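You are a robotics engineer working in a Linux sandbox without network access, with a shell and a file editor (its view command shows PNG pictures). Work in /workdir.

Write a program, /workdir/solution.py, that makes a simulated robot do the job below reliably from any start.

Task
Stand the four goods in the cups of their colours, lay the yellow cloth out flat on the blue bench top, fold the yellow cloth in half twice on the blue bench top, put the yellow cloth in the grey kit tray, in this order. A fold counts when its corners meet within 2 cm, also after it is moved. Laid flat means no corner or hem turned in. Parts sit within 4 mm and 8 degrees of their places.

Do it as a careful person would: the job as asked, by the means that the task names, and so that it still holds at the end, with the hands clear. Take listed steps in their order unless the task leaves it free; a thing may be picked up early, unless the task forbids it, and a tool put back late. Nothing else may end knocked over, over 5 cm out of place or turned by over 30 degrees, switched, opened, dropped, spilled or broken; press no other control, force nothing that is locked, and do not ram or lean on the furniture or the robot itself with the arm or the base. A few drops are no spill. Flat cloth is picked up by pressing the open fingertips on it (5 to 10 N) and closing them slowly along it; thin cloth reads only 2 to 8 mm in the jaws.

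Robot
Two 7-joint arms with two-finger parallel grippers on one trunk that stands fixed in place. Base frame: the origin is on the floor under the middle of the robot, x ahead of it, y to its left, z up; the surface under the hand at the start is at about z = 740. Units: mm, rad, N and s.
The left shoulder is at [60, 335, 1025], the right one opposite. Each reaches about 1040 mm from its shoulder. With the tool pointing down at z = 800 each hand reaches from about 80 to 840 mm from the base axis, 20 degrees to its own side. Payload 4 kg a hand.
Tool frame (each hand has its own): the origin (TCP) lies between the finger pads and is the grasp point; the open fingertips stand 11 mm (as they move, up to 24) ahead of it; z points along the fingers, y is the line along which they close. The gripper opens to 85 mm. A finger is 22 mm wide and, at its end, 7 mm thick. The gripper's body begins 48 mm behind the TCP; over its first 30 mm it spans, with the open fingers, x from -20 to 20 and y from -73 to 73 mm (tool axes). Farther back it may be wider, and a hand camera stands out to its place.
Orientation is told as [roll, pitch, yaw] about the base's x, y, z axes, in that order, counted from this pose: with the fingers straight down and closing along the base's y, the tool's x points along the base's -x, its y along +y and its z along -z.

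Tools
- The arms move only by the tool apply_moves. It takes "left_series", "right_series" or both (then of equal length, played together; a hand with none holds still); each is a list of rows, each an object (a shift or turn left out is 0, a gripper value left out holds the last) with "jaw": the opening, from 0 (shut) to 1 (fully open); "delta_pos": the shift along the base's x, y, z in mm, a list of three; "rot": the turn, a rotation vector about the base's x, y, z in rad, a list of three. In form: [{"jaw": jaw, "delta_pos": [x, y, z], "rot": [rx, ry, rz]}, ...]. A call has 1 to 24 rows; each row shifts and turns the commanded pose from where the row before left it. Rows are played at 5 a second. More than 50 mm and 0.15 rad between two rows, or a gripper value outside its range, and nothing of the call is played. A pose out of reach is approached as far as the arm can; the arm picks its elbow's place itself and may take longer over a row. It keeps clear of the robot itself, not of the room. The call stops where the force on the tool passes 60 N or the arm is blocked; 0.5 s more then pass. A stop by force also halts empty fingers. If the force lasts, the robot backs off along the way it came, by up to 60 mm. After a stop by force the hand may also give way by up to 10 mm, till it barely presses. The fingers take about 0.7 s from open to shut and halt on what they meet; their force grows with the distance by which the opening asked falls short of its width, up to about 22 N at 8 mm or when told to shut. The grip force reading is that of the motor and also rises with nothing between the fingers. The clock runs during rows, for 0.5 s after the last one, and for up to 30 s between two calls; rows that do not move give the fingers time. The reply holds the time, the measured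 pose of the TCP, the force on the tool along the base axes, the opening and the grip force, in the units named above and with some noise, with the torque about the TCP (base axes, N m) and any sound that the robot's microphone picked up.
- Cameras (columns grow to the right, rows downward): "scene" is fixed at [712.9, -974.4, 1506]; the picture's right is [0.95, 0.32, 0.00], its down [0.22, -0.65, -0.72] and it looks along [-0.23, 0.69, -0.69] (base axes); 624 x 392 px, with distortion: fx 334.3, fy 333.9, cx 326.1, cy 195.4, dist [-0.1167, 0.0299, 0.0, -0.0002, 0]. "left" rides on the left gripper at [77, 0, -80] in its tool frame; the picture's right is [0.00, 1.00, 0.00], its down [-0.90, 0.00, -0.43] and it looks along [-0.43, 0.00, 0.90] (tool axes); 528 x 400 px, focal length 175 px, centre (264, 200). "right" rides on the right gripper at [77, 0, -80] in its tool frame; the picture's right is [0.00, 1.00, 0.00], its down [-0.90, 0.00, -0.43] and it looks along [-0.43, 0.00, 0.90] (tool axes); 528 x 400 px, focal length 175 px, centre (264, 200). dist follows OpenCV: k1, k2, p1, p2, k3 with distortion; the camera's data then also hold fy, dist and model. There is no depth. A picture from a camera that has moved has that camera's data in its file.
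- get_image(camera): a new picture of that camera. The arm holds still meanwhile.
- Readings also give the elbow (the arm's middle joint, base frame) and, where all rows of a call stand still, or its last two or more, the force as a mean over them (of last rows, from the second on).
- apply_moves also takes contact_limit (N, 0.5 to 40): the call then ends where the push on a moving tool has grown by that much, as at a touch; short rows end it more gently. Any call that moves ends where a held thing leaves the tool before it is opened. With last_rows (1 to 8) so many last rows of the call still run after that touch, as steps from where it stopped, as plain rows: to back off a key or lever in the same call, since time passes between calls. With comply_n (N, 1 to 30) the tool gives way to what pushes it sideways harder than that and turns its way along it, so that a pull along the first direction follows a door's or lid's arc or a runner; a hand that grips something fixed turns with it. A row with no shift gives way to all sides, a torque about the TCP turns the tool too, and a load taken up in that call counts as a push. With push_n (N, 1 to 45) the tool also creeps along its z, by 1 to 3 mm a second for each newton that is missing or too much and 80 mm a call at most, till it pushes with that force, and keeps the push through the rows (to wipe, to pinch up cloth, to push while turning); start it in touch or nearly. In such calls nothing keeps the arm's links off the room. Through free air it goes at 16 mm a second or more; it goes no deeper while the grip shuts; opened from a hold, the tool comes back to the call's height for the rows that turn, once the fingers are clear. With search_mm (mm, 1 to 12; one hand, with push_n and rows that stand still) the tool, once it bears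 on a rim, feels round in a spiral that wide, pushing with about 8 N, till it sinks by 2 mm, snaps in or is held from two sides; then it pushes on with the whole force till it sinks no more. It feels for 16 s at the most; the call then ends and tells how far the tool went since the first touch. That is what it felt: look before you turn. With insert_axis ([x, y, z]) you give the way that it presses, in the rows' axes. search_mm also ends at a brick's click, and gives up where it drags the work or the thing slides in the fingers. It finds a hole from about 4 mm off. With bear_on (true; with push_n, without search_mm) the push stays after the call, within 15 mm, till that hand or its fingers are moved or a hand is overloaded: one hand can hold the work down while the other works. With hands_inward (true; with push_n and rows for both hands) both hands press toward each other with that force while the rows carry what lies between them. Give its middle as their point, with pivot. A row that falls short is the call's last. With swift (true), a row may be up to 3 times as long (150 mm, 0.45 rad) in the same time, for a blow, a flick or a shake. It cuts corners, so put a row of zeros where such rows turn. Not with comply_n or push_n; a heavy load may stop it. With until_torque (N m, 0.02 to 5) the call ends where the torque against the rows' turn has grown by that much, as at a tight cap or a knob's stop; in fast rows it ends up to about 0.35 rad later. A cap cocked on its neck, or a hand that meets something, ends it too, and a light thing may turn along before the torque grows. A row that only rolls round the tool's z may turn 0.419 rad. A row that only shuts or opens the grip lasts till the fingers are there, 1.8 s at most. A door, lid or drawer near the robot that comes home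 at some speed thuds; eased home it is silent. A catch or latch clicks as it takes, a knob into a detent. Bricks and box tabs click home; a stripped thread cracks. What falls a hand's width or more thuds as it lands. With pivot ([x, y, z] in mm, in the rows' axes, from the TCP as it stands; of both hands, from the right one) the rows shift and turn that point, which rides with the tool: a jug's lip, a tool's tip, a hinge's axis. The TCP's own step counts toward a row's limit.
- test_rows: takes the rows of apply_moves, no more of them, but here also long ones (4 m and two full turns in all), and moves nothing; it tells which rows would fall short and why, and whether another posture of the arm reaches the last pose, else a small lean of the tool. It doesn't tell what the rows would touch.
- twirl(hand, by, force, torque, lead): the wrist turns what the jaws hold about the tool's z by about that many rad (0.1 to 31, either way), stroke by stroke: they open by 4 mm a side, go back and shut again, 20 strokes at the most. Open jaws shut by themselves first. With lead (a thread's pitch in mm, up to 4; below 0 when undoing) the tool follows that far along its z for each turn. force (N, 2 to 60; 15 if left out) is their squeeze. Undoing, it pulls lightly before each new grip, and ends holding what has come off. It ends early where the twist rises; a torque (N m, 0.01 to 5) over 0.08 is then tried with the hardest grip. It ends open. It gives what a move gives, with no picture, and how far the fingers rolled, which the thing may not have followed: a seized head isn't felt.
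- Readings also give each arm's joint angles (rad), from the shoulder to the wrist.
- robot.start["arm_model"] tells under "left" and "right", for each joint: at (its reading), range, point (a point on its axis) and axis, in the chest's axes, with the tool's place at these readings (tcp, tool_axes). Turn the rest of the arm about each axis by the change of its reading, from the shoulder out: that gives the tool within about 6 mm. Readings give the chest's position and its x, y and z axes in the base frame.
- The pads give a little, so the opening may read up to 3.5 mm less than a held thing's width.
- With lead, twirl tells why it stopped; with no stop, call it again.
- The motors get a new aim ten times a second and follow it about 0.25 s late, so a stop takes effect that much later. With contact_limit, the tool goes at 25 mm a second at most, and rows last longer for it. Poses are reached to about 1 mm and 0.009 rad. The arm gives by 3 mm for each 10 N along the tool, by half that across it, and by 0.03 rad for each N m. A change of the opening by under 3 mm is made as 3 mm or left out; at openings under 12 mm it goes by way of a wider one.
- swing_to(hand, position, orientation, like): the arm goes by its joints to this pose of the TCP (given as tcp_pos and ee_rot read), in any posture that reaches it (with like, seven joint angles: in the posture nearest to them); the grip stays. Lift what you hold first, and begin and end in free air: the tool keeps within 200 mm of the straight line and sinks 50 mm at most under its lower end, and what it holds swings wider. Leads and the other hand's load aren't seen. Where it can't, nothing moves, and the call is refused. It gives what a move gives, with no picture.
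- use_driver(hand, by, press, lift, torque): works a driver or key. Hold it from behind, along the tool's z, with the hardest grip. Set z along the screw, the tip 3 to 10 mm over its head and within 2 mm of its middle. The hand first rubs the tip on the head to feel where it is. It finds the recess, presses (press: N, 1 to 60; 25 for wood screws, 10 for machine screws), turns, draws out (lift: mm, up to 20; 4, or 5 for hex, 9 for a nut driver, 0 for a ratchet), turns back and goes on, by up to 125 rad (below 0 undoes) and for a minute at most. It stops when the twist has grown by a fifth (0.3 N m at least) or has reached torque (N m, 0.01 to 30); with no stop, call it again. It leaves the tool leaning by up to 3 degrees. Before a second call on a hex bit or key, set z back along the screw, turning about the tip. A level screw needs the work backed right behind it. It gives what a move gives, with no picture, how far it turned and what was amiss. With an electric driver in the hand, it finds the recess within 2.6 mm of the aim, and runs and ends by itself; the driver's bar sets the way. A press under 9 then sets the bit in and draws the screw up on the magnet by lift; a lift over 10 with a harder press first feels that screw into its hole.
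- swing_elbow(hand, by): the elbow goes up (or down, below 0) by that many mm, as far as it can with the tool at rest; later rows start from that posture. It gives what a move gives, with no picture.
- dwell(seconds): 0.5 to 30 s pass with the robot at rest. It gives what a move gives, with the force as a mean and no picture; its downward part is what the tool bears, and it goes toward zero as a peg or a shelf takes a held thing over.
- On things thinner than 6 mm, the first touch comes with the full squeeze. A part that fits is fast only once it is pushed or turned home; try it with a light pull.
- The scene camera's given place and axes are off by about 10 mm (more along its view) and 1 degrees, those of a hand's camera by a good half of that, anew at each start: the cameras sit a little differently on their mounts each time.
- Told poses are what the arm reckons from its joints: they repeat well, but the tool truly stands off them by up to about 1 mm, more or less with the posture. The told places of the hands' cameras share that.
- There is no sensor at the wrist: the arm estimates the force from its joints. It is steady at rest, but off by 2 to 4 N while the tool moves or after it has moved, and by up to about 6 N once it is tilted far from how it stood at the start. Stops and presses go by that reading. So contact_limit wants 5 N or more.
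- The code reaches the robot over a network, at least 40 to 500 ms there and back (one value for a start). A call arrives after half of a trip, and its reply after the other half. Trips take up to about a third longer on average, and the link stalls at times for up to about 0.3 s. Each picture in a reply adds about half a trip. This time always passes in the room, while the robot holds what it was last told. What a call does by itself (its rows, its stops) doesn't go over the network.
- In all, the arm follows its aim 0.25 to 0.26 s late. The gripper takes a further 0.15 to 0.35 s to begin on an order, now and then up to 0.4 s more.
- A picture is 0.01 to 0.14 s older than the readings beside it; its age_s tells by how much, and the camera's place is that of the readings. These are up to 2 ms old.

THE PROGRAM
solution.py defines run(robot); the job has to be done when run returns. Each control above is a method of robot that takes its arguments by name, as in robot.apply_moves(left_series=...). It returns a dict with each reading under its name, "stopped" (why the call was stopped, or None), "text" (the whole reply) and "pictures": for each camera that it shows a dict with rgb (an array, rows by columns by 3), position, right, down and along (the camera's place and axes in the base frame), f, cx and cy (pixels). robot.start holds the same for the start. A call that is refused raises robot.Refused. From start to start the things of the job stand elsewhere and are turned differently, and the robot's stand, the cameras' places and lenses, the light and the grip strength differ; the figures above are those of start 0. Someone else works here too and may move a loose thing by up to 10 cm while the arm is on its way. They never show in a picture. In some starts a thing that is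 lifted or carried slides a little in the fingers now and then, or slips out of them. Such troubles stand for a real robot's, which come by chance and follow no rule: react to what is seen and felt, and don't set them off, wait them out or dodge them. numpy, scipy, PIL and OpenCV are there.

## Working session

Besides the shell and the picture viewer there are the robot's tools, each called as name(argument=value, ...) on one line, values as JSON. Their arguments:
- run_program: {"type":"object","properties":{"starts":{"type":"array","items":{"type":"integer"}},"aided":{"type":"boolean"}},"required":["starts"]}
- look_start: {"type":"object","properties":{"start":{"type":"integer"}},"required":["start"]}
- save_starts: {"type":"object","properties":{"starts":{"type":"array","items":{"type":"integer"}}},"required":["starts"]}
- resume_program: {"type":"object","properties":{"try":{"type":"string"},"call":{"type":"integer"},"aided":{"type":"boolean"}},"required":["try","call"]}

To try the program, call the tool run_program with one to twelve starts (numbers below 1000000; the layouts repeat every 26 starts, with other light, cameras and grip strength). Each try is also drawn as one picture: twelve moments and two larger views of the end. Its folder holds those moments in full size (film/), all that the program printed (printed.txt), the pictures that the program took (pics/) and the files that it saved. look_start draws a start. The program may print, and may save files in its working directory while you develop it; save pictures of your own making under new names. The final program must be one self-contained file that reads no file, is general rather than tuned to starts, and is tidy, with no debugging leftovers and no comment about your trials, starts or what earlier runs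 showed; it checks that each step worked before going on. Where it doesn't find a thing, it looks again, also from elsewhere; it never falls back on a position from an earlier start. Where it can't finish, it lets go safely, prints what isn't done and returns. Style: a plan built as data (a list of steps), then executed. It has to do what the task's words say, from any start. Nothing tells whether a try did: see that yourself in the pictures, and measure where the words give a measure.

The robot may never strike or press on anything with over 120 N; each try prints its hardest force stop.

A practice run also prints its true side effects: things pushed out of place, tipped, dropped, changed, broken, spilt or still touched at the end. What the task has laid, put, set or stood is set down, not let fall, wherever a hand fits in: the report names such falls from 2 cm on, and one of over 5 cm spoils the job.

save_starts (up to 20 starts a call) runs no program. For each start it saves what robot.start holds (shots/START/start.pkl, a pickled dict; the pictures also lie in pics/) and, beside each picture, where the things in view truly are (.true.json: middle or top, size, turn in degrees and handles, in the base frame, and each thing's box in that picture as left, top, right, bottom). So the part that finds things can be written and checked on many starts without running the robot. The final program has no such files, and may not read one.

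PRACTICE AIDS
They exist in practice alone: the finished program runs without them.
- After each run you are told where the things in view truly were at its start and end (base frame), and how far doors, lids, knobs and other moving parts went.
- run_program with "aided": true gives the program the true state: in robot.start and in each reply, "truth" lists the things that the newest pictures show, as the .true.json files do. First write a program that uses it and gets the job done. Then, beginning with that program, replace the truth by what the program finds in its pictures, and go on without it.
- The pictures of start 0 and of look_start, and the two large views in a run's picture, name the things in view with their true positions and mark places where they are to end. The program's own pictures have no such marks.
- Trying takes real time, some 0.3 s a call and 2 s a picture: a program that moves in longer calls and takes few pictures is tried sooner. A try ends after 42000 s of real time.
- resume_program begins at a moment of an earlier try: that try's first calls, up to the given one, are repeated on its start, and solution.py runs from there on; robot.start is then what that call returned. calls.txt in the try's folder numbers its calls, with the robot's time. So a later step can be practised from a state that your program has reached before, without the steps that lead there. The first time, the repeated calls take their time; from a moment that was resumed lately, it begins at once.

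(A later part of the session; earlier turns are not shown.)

```bash
cd /workdir && ls . src dev runs && wc -l src/*.py && cat dev/build.sh dev/hook.py && cat src/10_head.py src/20_arms.py
```

```text
.:
__pycache__
dev
pics
runs
shots
solution.py
src
start0
view

dev:
base0.py
build.sh
cal0.py
cal1.py
col0.py
e_pic.pkl
e_tcp.pkl
fix005.pkl
hook.py
lib.py
mont.py
prof0.py
summ.py
t_cal.py
t_plan.py
t_prof.py
tile.py

runs:
003_start0
004_start0
004_start15
004_start2
004_start6
005_start0
005_start1
005_start16
005_start18
005_start24
005_start25
005_start3
005_start6

src:
10_head.py
20_arms.py
30_views.py
40_scene.py
45_goods_seen.py
50_job.py
60_goods.py
90_plan.py
   64 src/10_head.py
  124 src/20_arms.py
  118 src/30_views.py
  165 src/40_scene.py
  131 src/45_goods_seen.py
  153 src/50_job.py
  297 src/60_goods.py
   18 src/90_plan.py
 1070 total
#!/bin/bash
# usage: build.sh [extra files inserted before the hook]
cd /workdir; (for f in src/*.py "$@" dev/hook.py; do cat $f; echo; echo; done) > solution.py; python3 -m py_compile solution.py
# ======== dev only
import pickle as _pk, time as _tm, traceback as _tb
np.set_printoptions(precision=2, suppress=True, linewidth=220)
_f = open('dbg.txt', 'w'); _LOG = []
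def _fmt(x):
    if isinstance(x, (float, np.floating)): return '%.2f' % x
    if isinstance(x, (Tray, Bench)): return str(np.array(x))
    return str(x)
def debug(*a): print('   ', *map(_fmt, a), file=_f, flush=True)
def note(*a): print('##', *a, file=_f, flush=True)
class _Rec:
    def __init__(s, r): s._r = r; s.start = r.start; s.Refused = r.Refused; _LOG.append(('start', r.start, {}))
    def __getattr__(s, n):
        def f(**k):
            t = _tm.time(); r = getattr(s._r, n)(**k); r.pop('arm_model', None); _LOG.append((n, r, k))
            o = {a: b for a, b in k.items() if 'series' not in a}
            if 'left_tcp_pos' in r:
                hs = [h for h in HANDS if h + '_series' in k or k.get('hand') == h]
                print(len(_LOG) - 1, 't%.1f' % r['t'], n if n != 'apply_moves' else 'mv%d' % len(k[hs[0] + '_series']), o or '',
                      *['%s%s w%.1f F%s e%d' % (h[0], np.round(r[h + '_tcp_pos']).astype(int).tolist(), r[h + '_gripper_width'], np.round(r[h + '_contact_force']).astype(int).tolist(), r[h + '_elbow'][1]) for h in hs],
                      r['stopped'] or '', *[f'{a}: {b}' for a, b in r.items() if 'reach' in a or 'sound' in a or 'heard' in a], file=_f, flush=True)
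            else: print(len(_LOG) - 1, n, o, file=_f, flush=True)
            return r
        return f
_run = run
def run(robot):
    t = _tm.time()
    try: _run(_Rec(robot))
    except Exception: print(_tb.format_exc(), file=_f, flush=True); print('CRASH')
    finally:
        print('wall %.0f cpu %.0f' % (_tm.time() - t, _tm.process_time()), file=_f, flush=True)
        _pk.dump(_LOG, open('log.pkl', 'wb'))
"""Stand four goods in their cups, spread a cloth, fold it twice and lay it in the tray.

Lengths are in mm and angles in rad, in the robot's base frame unless said otherwise.
The job is the list PLAN at the end of this file; run() works through it.
"""
import itertools
from collections import namedtuple
from functools import cached_property

import cv2
import numpy as np
from scipy.ndimage import map_coordinates
from scipy.optimize import least_squares
from scipy.spatial.transform import Rotation

HANDS = ("left", "right")
SIDE = {"left": 1.0, "right": -1.0}
UP = np.array([0.0, 0.0, 1.0])
BENCH_Z = 740.0


class Trouble(Exception):
    """A step cannot go on as planned."""


def note(*words):
    """Tell how the job is going."""
    print(*words)


def norm(v):
    return float(np.linalg.norm(v))


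def unit(v):
    v = np.asarray(v, float)
    return v / max(norm(v), 1e-9)


def wrap(angle):
    return (angle + np.pi) % (2 * np.pi) - np.pi


def heading(v):
    return float(np.arctan2(v[1], v[0]))


def along(angle):
    return np.array([np.cos(angle), np.sin(angle)])


def across(v):
    """A level vector turned a quarter turn to the left."""
    return np.array([-v[1], v[0]])


def at(xy, z):
    """Level coordinates (one point or many) raised to a height."""
    xy = np.asarray(xy, float)[..., :2]
    return np.concatenate([xy, np.broadcast_to(np.asarray(z, float)[..., None], xy.shape[:-1] + (1,))], -1)


def turn(rotvec):
    return Rotation.from_rotvec(rotvec).as_matrix()
# ---------------------------------------------------------------- arms

FINGERS_DOWN = np.diag([-1.0, 1.0, -1.0])
JAW_MAX = 85.0
UPPER_ARM, FOREARM, WRIST_TO_TCP = 421.0, 314.0, 309.5
SHOULDER = {hand: np.array([60.0, 335.0 * SIDE[hand], 1025.0]) for hand in HANDS}

Pose = namedtuple("Pose", "pos rot jaw", defaults=(None, None, None))


def fingertip(opening):
    """How far the fingertips stand ahead of the TCP; they swing forward as they shut."""
    return np.sqrt(57.5 ** 2 - (opening / 2 - 5.5) ** 2) - 33.0


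def tool(yaw, pitch=0.0, lean=(0.0, 0.0)):
    """Tool axes: pitched about the closing line, turned by yaw, then leant so that the fingers
    point toward the level vector lean, by its length."""
    return turn([lean[1], -lean[0], 0.0]) @ turn(UP * yaw) @ turn([0.0, pitch, 0.0]) @ FINGERS_DOWN


def yaw_of(rot):
    return heading(rot[:, 1]) - np.pi / 2


def wrist_roll(hand, pos, rot):
    """Roughly the last joint's angle at a pose, and the bend of the wrist, with the elbow up."""
    wrist = pos - WRIST_TO_TCP * rot[:, 2] - SHOULDER[hand]
    span = min(norm(wrist), UPPER_ARM + FOREARM - 1.0)
    out = unit(wrist)
    ahead = (span ** 2 + UPPER_ARM ** 2 - FOREARM ** 2) / (2 * span)
    elbow = ahead * out + np.sqrt(max(UPPER_ARM ** 2 - ahead ** 2, 0.0)) * unit(UP - out * out[2])
    forearm = unit(span * out - elbow)
    hinge = unit(np.cross(forearm, rot[:, 2]))
    roll = np.arctan2(-SIDE[hand] * hinge @ rot[:, 0], -hinge @ rot[:, 1])
    return float(roll), float(np.arccos(np.clip(forearm @ rot[:, 2], -1, 1)))


def ease(hand, pos, rot):
    """How far a pose lies inside the arm's comfortable range, in mm (below 0: outside it)."""
    span = norm(pos - WRIST_TO_TCP * rot[:, 2] - SHOULDER[hand])
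    roll, bend = wrist_roll(hand, pos, rot)
    return min(722.0 - span, span - 275.0, 200 * (1.92 - bend), 200 * (bend - 0.3), 200 * (2.95 - abs(roll)))


class Arms:
    """Moves the hands along straight legs between absolute poses and keeps the latest readings."""

    def __init__(self, robot):
        self.robot = robot
        self.state = robot.start

    def pos(self, hand):
        return np.array(self.state[hand + "_tcp_pos"], float)

    def rot(self, hand):
        return Rotation.from_euler("xyz", self.state[hand + "_ee_rot"]).as_matrix() @ FINGERS_DOWN

    def opening(self, hand):
        return float(self.state[hand + "_gripper_width"])

    def force(self, hand):
        return np.array(self.state.get(hand + "_mean force", self.state[hand + "_contact_force"]), float)

    def call(self, control, **arguments):
        try:
            self.state = getattr(self.robot, control)(**arguments)
        except self.robot.Refused as refusal:
            raise Trouble(f"{control} was refused: {refusal}") from refusal
        return self.state

    @staticmethod
    def _turns(hand, start, goal, joint):
        """Split a change of orientation into a roll about the tool's axis, taken the way round that
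        the last joint allows from its present angle, and a tilt."""
        tilt = np.cross(start.rot[:, 2], goal.rot[:, 2])
        tilt = unit(tilt) * np.arctan2(norm(tilt), start.rot[:, 2] @ goal.rot[:, 2])
        rest = start.rot.T @ turn(-tilt) @ goal.rot
        roll = np.arctan2(rest[1, 0], rest[0, 0])
        if abs(roll) > 0.7:
            change = wrist_roll(hand, goal.pos, goal.rot)[0] - joint
            roll += 2 * np.pi * np.round((SIDE[hand] * change - roll) / (2 * np.pi))
        return roll, tilt

    def trace(self, legs):
        """The poses, row by row, of legs given as dicts: hand -> Pose, 'step' (mm a row), 'rows' (at least)."""
        hands = [hand for hand in HANDS if any(hand in leg for leg in legs)]
        path = {hand: [Pose(self.pos(hand), self.rot(hand))] for hand in hands}
        joints = {hand: self.state[hand + "_joint angles"][6] for hand in hands}
        for leg in legs:
            count, changes = leg.get("rows", 1), {}
            for hand in hands:
                start, goal = path[hand][-1], leg.get(hand, Pose())
                goal = Pose(start.pos if goal.pos is None else np.asarray(goal.pos, float),
                            start.rot if goal.rot is None else goal.rot, goal.jaw)
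                roll, tilt = self._turns(hand, start, goal, joints[hand])
                joints[hand] += SIDE[hand] * roll
                changes[hand] = start, goal, roll, tilt
                count = max(count, int(np.ceil(norm(goal.pos - start.pos) / leg.get("step", 48.0))),
                            int(np.ceil(np.hypot(roll, norm(tilt)) / 0.145)))
            for hand, (start, goal, roll, tilt) in changes.items():
                for share in np.arange(1, count + 1) / count:
                    path[hand].append(Pose(start.pos + share * (goal.pos - start.pos),
                                           turn(share * tilt) @ start.rot @ turn(UP * share * roll), goal.jaw))
        return path

    def move(self, *legs, **options):
        """Play the legs. Returns why the robot stopped or fell short, or None."""
        series = {}
        for hand, poses in self.trace(legs).items():
            rows = series[hand + "_series"] = []
            for before, after in zip(poses, poses[1:]):
                rows.append({"delta_pos": (after.pos - before.pos).tolist(),
                             "rot": Rotation.from_matrix(after.rot @ before.rot.T).as_rotvec().tolist()})
                if after.jaw is not None:
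                    rows[-1]["jaw"] = float(np.clip(after.jaw / JAW_MAX, 0.0, 1.0))
        total = len(next(iter(series.values())))
        size = int(np.ceil(total / np.ceil(total / 24)))
        for first in range(0, total, size):
            reply = self.call("apply_moves", **{k: v[first:first + size] for k, v in series.items()}, **options)
            short = [key for key in reply if "out of reach" in key]
            if reply["stopped"] or short:
                return reply["stopped"] or short[0]
        return None
```

```bash
cd /workdir && cat src/30_views.py src/40_scene.py src/45_goods_seen.py
```

```text
# ---------------------------------------------------------------- pictures

BENCH_COLOUR = np.array([88.0, 116.0, 142.0])
# Hue (degrees), half width of the hue band, least saturation.
HUES = {"red": (1, 12, 0.42), "orange": (24, 10, 0.45), "yellow": (52, 16, 0.3), "teal": (180, 15, 0.5),
        "blue": (210, 12, 0.24), "purple": (263, 24, 0.38)}


def sample(image, pixels):
    """Bilinear values of a picture or mask at (column, row) positions."""
    where = [pixels[..., 1], pixels[..., 0]]
    if image.ndim == 3:
        return np.stack([sample(image[..., k], pixels) for k in range(image.shape[2])], -1)
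    return map_coordinates(image, where, order=1, mode="nearest", output=np.float32)


def disc(radius):
    return cv2.getStructuringElement(cv2.MORPH_ELLIPSE, (2 * radius + 1, 2 * radius + 1))


class Camera:
    """A hand's camera: its told mount, its colour balance and the correction found by calibration
    (shift and turn in its own axes, and the relative error of the focal length)."""

    def __init__(self, picture, tcp):
        self.mount = np.array([picture[k] for k in ("right", "down", "along")]) @ (picture["position"] - tcp)
        self.fix = np.zeros(7)
        self.gain = np.ones(3, np.float32)

    def balance(self, picture):
        """Scale the colours so that the bench top gets its usual blue."""
        hsv = cv2.cvtColor(picture["rgb"].astype(np.float32) / 255, cv2.COLOR_RGB2HSV)
        bluish = (np.abs(hsv[..., 0] - 210) < 18) & (hsv[..., 1] > 0.17) & (hsv[..., 2] > 0.25)
        if bluish.sum() > 2000:
            bluish &= hsv[..., 1] > 0.75 * np.percentile(hsv[..., 1][bluish], 90)
            self.gain = (BENCH_COLOUR / np.median(picture["rgb"][bluish], 0)).astype(np.float32)


class View:
    """One picture of a hand's camera with the pose it was taken from."""

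    def __init__(self, hand, camera, picture, tcp):
        self.hand, self.camera, self.tcp = hand, camera, np.array(tcp, float)
        self.told_axes = np.array([picture[k] for k in ("right", "down", "along")], float)
        self.told_focal, self.centre = picture["f"], np.array([picture["cx"], picture["cy"]], float)
        rgb = picture["rgb"]
        if np.any(picture.get("dist", 0)):
            lens = np.array([[picture["f"], 0, picture["cx"]], [0, picture["fy"], picture["cy"]], [0, 0, 1]])
            square = lens.copy()
            square[1, 1] = picture["f"]
            rgb = cv2.undistort(rgb, lens, np.asarray(picture["dist"], float), None, square)
        self.rgb = rgb.astype(np.float32) * camera.gain / 255
        self.size = np.array(rgb.shape[1::-1])
        self._masks = {}

    def frame(self, fix=None):
        fix = self.camera.fix if fix is None else fix
        return (self.tcp + (self.camera.mount + fix[:3]) @ self.told_axes,
                turn(-fix[3:6]) @ self.told_axes, self.told_focal * (1 + fix[6]))

    @property
    def eye(self):
        return self.frame()[0]

    def project(self, points, fix=None):
        eye, axes, focal = self.frame(fix)
        local = (points - eye) @ axes.T
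        return local[..., :2] / np.maximum(local[..., 2:], 1.0) * focal + self.centre

    def on_level(self, pixels, z, fix=None):
        """Where the rays through pixels meet the level z."""
        eye, axes, focal = self.frame(fix)
        rays = at((np.asarray(pixels, float) - self.centre) / focal, 1.0) @ axes
        return eye[:2] + rays[..., :2] * ((z - eye[2]) / np.minimum(rays[..., 2], -0.02))[..., None]

    def inside(self, pixels, border=2):
        return np.all((pixels >= border) & (pixels <= self.size - 1 - border), -1)

    @cached_property
    def hsv(self):
        return cv2.cvtColor(cv2.GaussianBlur(self.rgb, (0, 0), 0.7), cv2.COLOR_RGB2HSV)

    def mask(self, colour):
        if colour not in self._masks:
            hue, width, least = HUES[colour]
            h, s, v = cv2.split(self.hsv)
            self._masks[colour] = ((np.abs((h - hue + 180) % 360 - 180) < width) & (s > least)
                                   & (v > (0.2 if colour == "blue" else 0.12))).astype(np.uint8)
        return self._masks[colour]

    def fill(self, points, grow=0):
        """Mask of the convex hull of points in space."""
        image = np.zeros(self.size[::-1], np.uint8)
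        pixels = np.clip(self.project(points.reshape(-1, 3)), -4000, 4000)
        cv2.fillConvexPoly(image, cv2.convexHull(np.round(pixels * 8).astype(np.int32)), 1, shift=3)
        return cv2.dilate(image, disc(grow)) if grow else image

    def outline(self, mask):
        """Points on the border of a mask, moved to where the colour is half way between both sides,
        and their outward normals."""
        contours = cv2.findContours(mask, cv2.RETR_EXTERNAL, cv2.CHAIN_APPROX_NONE)[0]
        points = np.concatenate([c[:, 0] for c in contours if len(c) > 8] + [np.zeros((0, 2))]).astype(float)
        points = points[self.inside(points, 5)]
        soft = cv2.GaussianBlur(mask.astype(np.float32), (0, 0), 1.5)
        normals = -np.stack([sample(cv2.Sobel(soft, cv2.CV_32F, *k), points) for k in ((1, 0), (0, 1))], 1)
        normals /= np.linalg.norm(normals, axis=1, keepdims=True) + 1e-6
        steps = np.linspace(-2.5, 3.5, 13)
        colours = sample(self.rgb, points[:, None] + steps[:, None] * normals[:, None])
        colours -= colours.mean(2, keepdims=True)
        contrast = colours[:, :2].mean(1) - colours[:, -2:].mean(1)
        share = np.einsum("nsk,nk->ns", colours - colours[:, -2:].mean(1, keepdims=True), contrast)
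        share = np.clip(share / ((contrast ** 2).sum(1, keepdims=True) + 1e-6), 0, 1)
        return points + normals * (steps[0] - 0.25 + 0.5 * share.sum(1))[:, None], normals


def circle(count):
    angles = np.arange(count) * 2 * np.pi / count
    return np.stack([np.cos(angles), np.sin(angles)], 1)
# ---------------------------------------------------------------- bench, tray and calibration

TRAY_HALF = np.array([143.0, 108.0])     # along and across the tray
TRAY_FLOOR_Z, TRAY_RIM_Z, CUP_RIM_Z = BENCH_Z + 4, BENCH_Z + 30, BENCH_Z + 24
CUP_ROW, CLOTH_BAY = 106.0, -36.0        # along the tray, from its middle
# Place across the tray and radius of the middle of the rim.
CUPS = {"purple": (-81.1, 16.7), "red": (-24.1, 23.7), "orange": (28.9, 14.7), "teal": (78.9, 19.75)}


class Tray(namedtuple("Tray", "x y yaw")):
    def point(self, ahead, left):
        return np.array([self.x, self.y]) + ahead * along(self.yaw) + left * across(along(self.yaw))

    def local(self, points):
        return (np.asarray(points)[..., :2] - [self.x, self.y]) @ np.array([along(self.yaw), across(along(self.yaw))]).T

    def distance(self, points):
        """Level distance to the tray's outer wall, below 0 inside it."""
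        over = np.abs(self.local(points)) - TRAY_HALF
        return np.linalg.norm(np.maximum(over, 0), axis=-1) + np.minimum(over.max(-1), 0)

    def cup(self, colour):
        return self.point(CUP_ROW, CUPS[colour][0])


class Bench(namedtuple("Bench", "near far right left")):
    def margins(self, points):
        """Distances to the four edges, above 0 on the bench."""
        x, y = np.asarray(points)[..., 0], np.asarray(points)[..., 1]
        return np.stack([x - self.near, self.far - x, y - self.right, self.left - y], -1)


def spot_cups(view):
    """Search a whole picture for the row of cups. Returns the rough tray and the pixel of each cup seen."""
    cell, half = 2.0, 230
    origin = view.eye[:2] - cell * half
    grid = origin + cell * np.stack(np.meshgrid(*[np.arange(2 * half)] * 2), -1)
    pixels = view.project(at(grid, CUP_RIM_Z)).astype(np.float32)
    peaks = {}
    for colour, (_, radius) in CUPS.items():
        top = cv2.remap(view.mask(colour) * view.hsv[..., 2] ** 2, pixels, None, cv2.INTER_LINEAR)
        distance = cell * np.hypot(*np.mgrid[-15:16, -15:16])
        rim, hole = np.exp(-0.5 * ((distance - radius) / 2.0) ** 2), distance < 0.6 * radius
        match = cv2.filter2D(top, -1, (rim / rim.sum() - 0.7 * hole / hole.sum()).astype(np.float32))
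        rows, columns = np.nonzero((match == cv2.dilate(match, disc(6))) & (match > 0.015))
        order = np.argsort(-match[rows, columns])[:5]
        peaks[colour] = [(grid[r, c], match[r, c]) for r, c in zip(rows[order], columns[order])]
    best, best_score = None, 0.0
    for first, second in itertools.combinations(CUPS, 2):
        for (a, _), (b, _) in itertools.product(peaks[first], peaks[second]):
            step = (b - a) / (CUPS[second][0] - CUPS[first][0])
            if abs(norm(step) - 1) > 0.13:
                continue
            seen = {colour: (place, match) for colour in CUPS for place, match in peaks[colour]
                    if norm(a + step * (CUPS[colour][0] - CUPS[first][0]) - place) < 7}
            score = sum(np.sqrt(match) for _, match in seen.values())
            if len(seen) >= 3 and score > best_score:
                ahead = -across(unit(step))
                middle = a - step * CUPS[first][0] - CUP_ROW * ahead
                best_score = score
                best = Tray(*middle, heading(ahead)), {c: view.project(at(p, CUP_RIM_Z)) for c, (p, _) in seen.items()}
    return best


def rim_points(view, tray, reach):
    """Pixels on the bright rims of the cups within reach of where they are expected, as (colour, pixels)."""
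    steps = np.linspace(-reach, reach, 41)
    found = []
    for colour, (_, radius) in CUPS.items():
        pixels = view.project(at(tray.cup(colour) + circle(48)[:, None] * (radius + steps)[:, None], CUP_RIM_Z))
        bright = sample(view.rgb.max(2), pixels)
        coloured = sample(view.mask(colour), pixels) > 0.5
        points = []
        for ray, values, ours in zip(pixels, bright, coloured):
            peak = np.argmax(values * ours)
            dim = np.flatnonzero(values < 0.75 * values[peak])
            if ours[peak] and values[peak] > 0.3 and view.inside(ray).all() and len(dim) and dim[0] < peak < dim[-1]:
                span = slice(dim[dim < peak][-1], dim[dim > peak][0])
                points.append(np.average(ray[span], 0, np.maximum(values[span] - 0.75 * values[peak], 0)))
        if len(points) >= 8:
            found.append((colour, np.array(points)))
    return found


def rim_errors(view, tray, rims, fix=None):
    errors = [np.linalg.norm(view.on_level(pixels, CUP_RIM_Z, fix) - tray.cup(colour), axis=1) - CUPS[colour][1]
              for colour, pixels in rims]
    return np.concatenate(errors + [np.zeros(0)])


def refit_tray(view, tray):
    """The tray as a calibrated picture shows it near the given place, or None if its cups are not there."""
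    for reach in (7.0, 4.5):
        rims = rim_points(view, tray, reach)
        if len(rims) < 2:
            return None
        prior = np.array(tray)
        fit = least_squares(lambda p: np.r_[rim_errors(view, Tray(*p), rims), (p[2] - prior[2]) * 20], prior,
                            loss="cauchy", f_scale=0.4, x_scale=[1, 1, 0.01], max_nfev=15)
        tray = Tray(*fit.x)
    good = np.abs(fit.fun) < 0.9
    return tray if good.sum() >= 35 and good.mean() > 0.6 else None


def bench_edge_points(view):
    """Pixels on the outer edges of the blue top."""
    blue = cv2.morphologyEx(view.mask("blue"), cv2.MORPH_OPEN, disc(2))
    count, labels, stats, _ = cv2.connectedComponentsWithStats(blue)
    large = np.flatnonzero(stats[1:, cv2.CC_STAT_AREA] > 1500) + 1
    if not len(large):
        return np.zeros((0, 2))
    blue = np.isin(labels, large).astype(np.uint8)
    hull = np.zeros_like(blue)
    cv2.fillConvexPoly(hull, cv2.convexHull(cv2.findNonZero(blue)), 1)
    points, normals = view.outline(blue)
    beyond = points + 4 * normals
    keep = (sample(hull, beyond) < 0.1) & (sample(view.hsv[..., 2], beyond) > 0.27)
    keep &= sample(view.hsv[..., 1], beyond) < 0.4
    return points[keep][::3]


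def rough_bench(views):
    points = np.concatenate([view.on_level(bench_edge_points(view), BENCH_Z) for view in views])
    if len(points) < 30:
        raise Trouble("the bench top was not found")
    low, high = np.percentile(points, [2, 98], axis=0)
    return Bench(low[0], high[0], low[1], high[1])


def calibrate(views, cameras):
    """Fit both cameras' corrections, the bench and the tray to pictures from several poses."""
    bench = rough_bench(views)
    edges = [bench_edge_points(view) for view in views]
    spotted = [spot_cups(view) if view.hand == "right" else None for view in views]
    if not any(spotted):
        raise Trouble("the cups were not found")
    tray = [found[0] for found in spotted if found][-1]
    # Pictures from before a shift of the tray say nothing about its present place.
    spotted = [found if found and norm(found[0].cup("red") - tray.cup("red")) < 30 else None for found in spotted]
    spread = np.array([8, 8, 15, 0.015, 0.015, 0.015, 0.004])
    params = np.r_[cameras["left"].fix, cameras["right"].fix, bench, tray]

    def errors(p, rims):
        fixes, tray = {"left": p[:7], "right": p[7:14]}, Tray(*p[18:])
        parts = [p[:7] / spread, p[7:14] / spread]
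        for view, edge, side, found, rim in zip(views, edges, sides, spotted, rims):
            fix = fixes[view.hand]
            points = view.on_level(edge, BENCH_Z, fix)
            pixel = np.linalg.norm(at(points, BENCH_Z) - view.tcp, axis=1) / 130 + 0.6
            parts.append(0.5 * Bench(*p[14:18]).margins(points)[np.arange(len(edge)), side] / pixel)
            if rim is not None:
                parts.append(rim_errors(view, tray, rim, fix))
            elif found:
                parts += [view.on_level(pixel, CUP_RIM_Z, fix) - tray.cup(c) for c, pixel in found[1].items()]
        return np.concatenate(parts)

    for scale, reach in ((6.0, None), (1.5, None), (0.5, 6.0), (0.3, 4.5)):
        sides = [np.abs(bench.margins(view.on_level(edge, BENCH_Z))).argmin(1) for view, edge in zip(views, edges)]
        rims = [rim_points(view, tray, reach) if reach and found else None for view, found in zip(views, spotted)]
        fit = least_squares(errors, params, args=(rims,), loss="cauchy", f_scale=scale, max_nfev=12,
                            x_scale=np.r_[spread, spread, [5] * 6, 0.02])
        params = fit.x
        cameras["left"].fix, cameras["right"].fix = params[:7], params[7:14]
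        bench, tray = Bench(*params[14:18]), Tray(*params[18:])
    return bench, tray, float(np.mean(np.abs(fit.fun) < 1.0))
# ---------------------------------------------------------------- finding the goods

# Turned shapes as (height, radius): the coloured body, then the parts above it. grip: least and
# greatest height of the TCP above the foot.
Good = namedtuple("Good", "name colour body head grip")
GOODS = {good.colour: good for good in (
    Good("keyboard brush", "orange", [(0, 10.2), (2, 11.2), (42, 11.2)], [(42, 11.0), (52, 11.0), (74, 12.0)], (50, 54)),
    Good("swab tube", "purple", [(0, 13.0), (2, 13.5), (78, 13.5)], [(78, 14.5), (92, 14.5)], (54, 62)),
    Good("spray bottle", "teal", [(0, 14.5), (2, 16.6), (68, 16.6), (75, 14.2), (80, 10.5)],
         [(80, 10.0), (93, 10.0), (94, 7.0), (109, 7.0)], (54, 70)),
    Good("air blower", "red", [(0, 16.0), (8, 19.4), (20, 20.4), (40, 20.4), (52, 18.0), (60, 14.5), (66, 7.4)],
         [(66, 6.0), (112, 1.6)], (48, 70)))}


class Placing(namedtuple("Placing", "good foot axis")):
    """A good in space: the middle of its foot and the direction from there to its top."""

    @property
    def upright(self):
        return self.axis[2] > 0.95

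    def point(self, height):
        return self.foot + np.multiply.outer(height, self.axis)

    def surface(self, profile, count=28):
        heights, radii = np.array(profile, float).T
        first = unit(np.cross(self.axis, UP if abs(self.axis[2]) < 0.7 else [1.0, 0.0, 0.0]))
        ring = circle(count) @ np.array([first, np.cross(self.axis, first)])
        return (self.point(heights)[:, None] + radii[:, None, None] * ring).reshape(-1, 3)

    def cloud(self):
        """Points all over the good."""
        heights, radii = np.array(self.good.body + self.good.head, float).T
        levels = np.linspace(0, heights[-1], int(heights[-1] / 8) + 2)
        return self.surface(list(zip(levels, np.interp(levels, heights, radii))), 12)

    def carried(self, before, after):
        """Where the good is once the hand that holds it has gone from one pose to another."""
        change = after.rot @ before.rot.T
        return Placing(self.good, after.pos + change @ (self.foot - before.pos), change @ self.axis)


def girth(good):
    return max(radius for _, radius in good.body)


def standing(good, xy, floor=BENCH_Z):
    return Placing(good, at(xy, floor), UP)


def lying(good, middle, yaw, floor):
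    axis = at(along(yaw), 0.0)
    return Placing(good, at(middle, floor + girth(good)) - axis * good.body[-1][0] / 2, axis)


def hull_distance(corners, points):
    """Signed distance in pixels from points to the convex hull of corners, below 0 inside it."""
    hull = corners[cv2.convexHull(corners.astype(np.float32), returnPoints=False)[:, 0]]
    sides = np.roll(hull, -1, 0) - hull
    normals = np.stack([sides[:, 1], -sides[:, 0]], 1) / (np.linalg.norm(sides, axis=1, keepdims=True) + 1e-9)
    return (points @ normals.T - (normals * hull).sum(1)).max(1)


def body_mask(view, good, bench, tray):
    """The patch of the good's colour over the bench, without its cup."""
    cup = tray.cup(good.colour) + circle(24) * (CUPS[good.colour][1] + 3)
    mask = view.mask(good.colour) & ~view.fill(np.array([at(cup, TRAY_FLOOR_Z), at(cup, CUP_RIM_Z)]), 2)
    mask = cv2.morphologyEx(mask, cv2.MORPH_OPEN, np.ones((3, 3), np.uint8))
    off = bench.margins(view.on_level(np.stack([columns, rows], 1), BENCH_Z + 30)).min(1) < -45
    mask[rows[off], columns[off]] = 0
    count, labels = cv2.connectedComponents(cv2.dilate(mask, disc(16)))
    if count < 2:
        return mask
    return mask & (labels == np.bincount(labels[mask > 0]).argmax())


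def fit_outline(view, mask, build, guess, spread):
    """Fit the placing build(params) to the outline of a body's mask. Only the outline against the bench
    is surely the body's own; the rest merely has to lie within it. Returns the placing and how many
    outline points agree with it."""
    points, normals = view.outline(mask)
    sure = sample(view.mask("blue"), points + 3.5 * normals) > 0.5
    if len(points) < 12:
        return build(guess), 0

    def errors(params):
        placing = build(params)
        distance = hull_distance(view.project(placing.surface(placing.good.body)), points)
        return np.r_[np.where(sure | (distance > 0), distance, 0.05 * distance), (params - guess) / spread]

    params = guess = np.array(guess, float)
    for scale in (4.0, 0.6):
        fit = least_squares(errors, params, loss="cauchy", f_scale=scale, x_scale=spread, max_nfev=15)
        params = fit.x
    return build(params), int(np.sum(np.abs(fit.fun[:len(points)][sure]) < 1.2))


def misfit(view, mask, placing):
    """The share of the body's pixels that a placing leaves out, plus the share of it that shows bare bench."""
    good = placing.good
    body = view.fill(placing.surface(good.body))
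    shape = body.copy()
    for part in zip(good.head, good.head[1:]):
        shape |= view.fill(placing.surface(part))
    core = cv2.erode(shape, disc(1)) > 0
    if not core.any():
        return 2.0
    return float(1 - cv2.dilate(body, disc(1))[mask > 0].mean() + view.mask("blue")[core].mean())


def spot_good(view, good, bench, tray):
    """The good as one picture shows it, standing or lying, and how well it was seen; or None."""
    mask = body_mask(view, good, bench, tray)
    pixels = np.argwhere(mask)[:, ::-1]
    if len(pixels) < 25:
        return None
    middle = view.on_level(pixels.mean(0), BENCH_Z + good.body[-1][0] / 2)
    floor = TRAY_FLOOR_Z if tray.distance(middle) < 0 else BENCH_Z
    fits = [fit_outline(view, mask, lambda p: standing(good, p, floor), middle, np.array([60.0, 60.0]))]
    misfits = [misfit(view, mask, fits[0][0])]
    if misfits[0] > 0.04:
        flat = view.on_level(pixels, floor + girth(good))
        yaw = heading(np.linalg.eigh(np.cov(flat.T))[1][:, 1])
        for way in (yaw, yaw + np.pi):
            fits.append(fit_outline(view, mask, lambda p: lying(good, p[:2], p[2], floor),
                                    np.r_[flat.mean(0), way], np.array([60.0, 60.0, 1.0])))
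            misfits.append(misfit(view, mask, fits[-1][0]) + 0.03)
    best = int(np.argmin(misfits))
    placing, support = fits[best]
    return (placing, support + np.sqrt(len(pixels))) if misfits[best] < 0.16 else None
```

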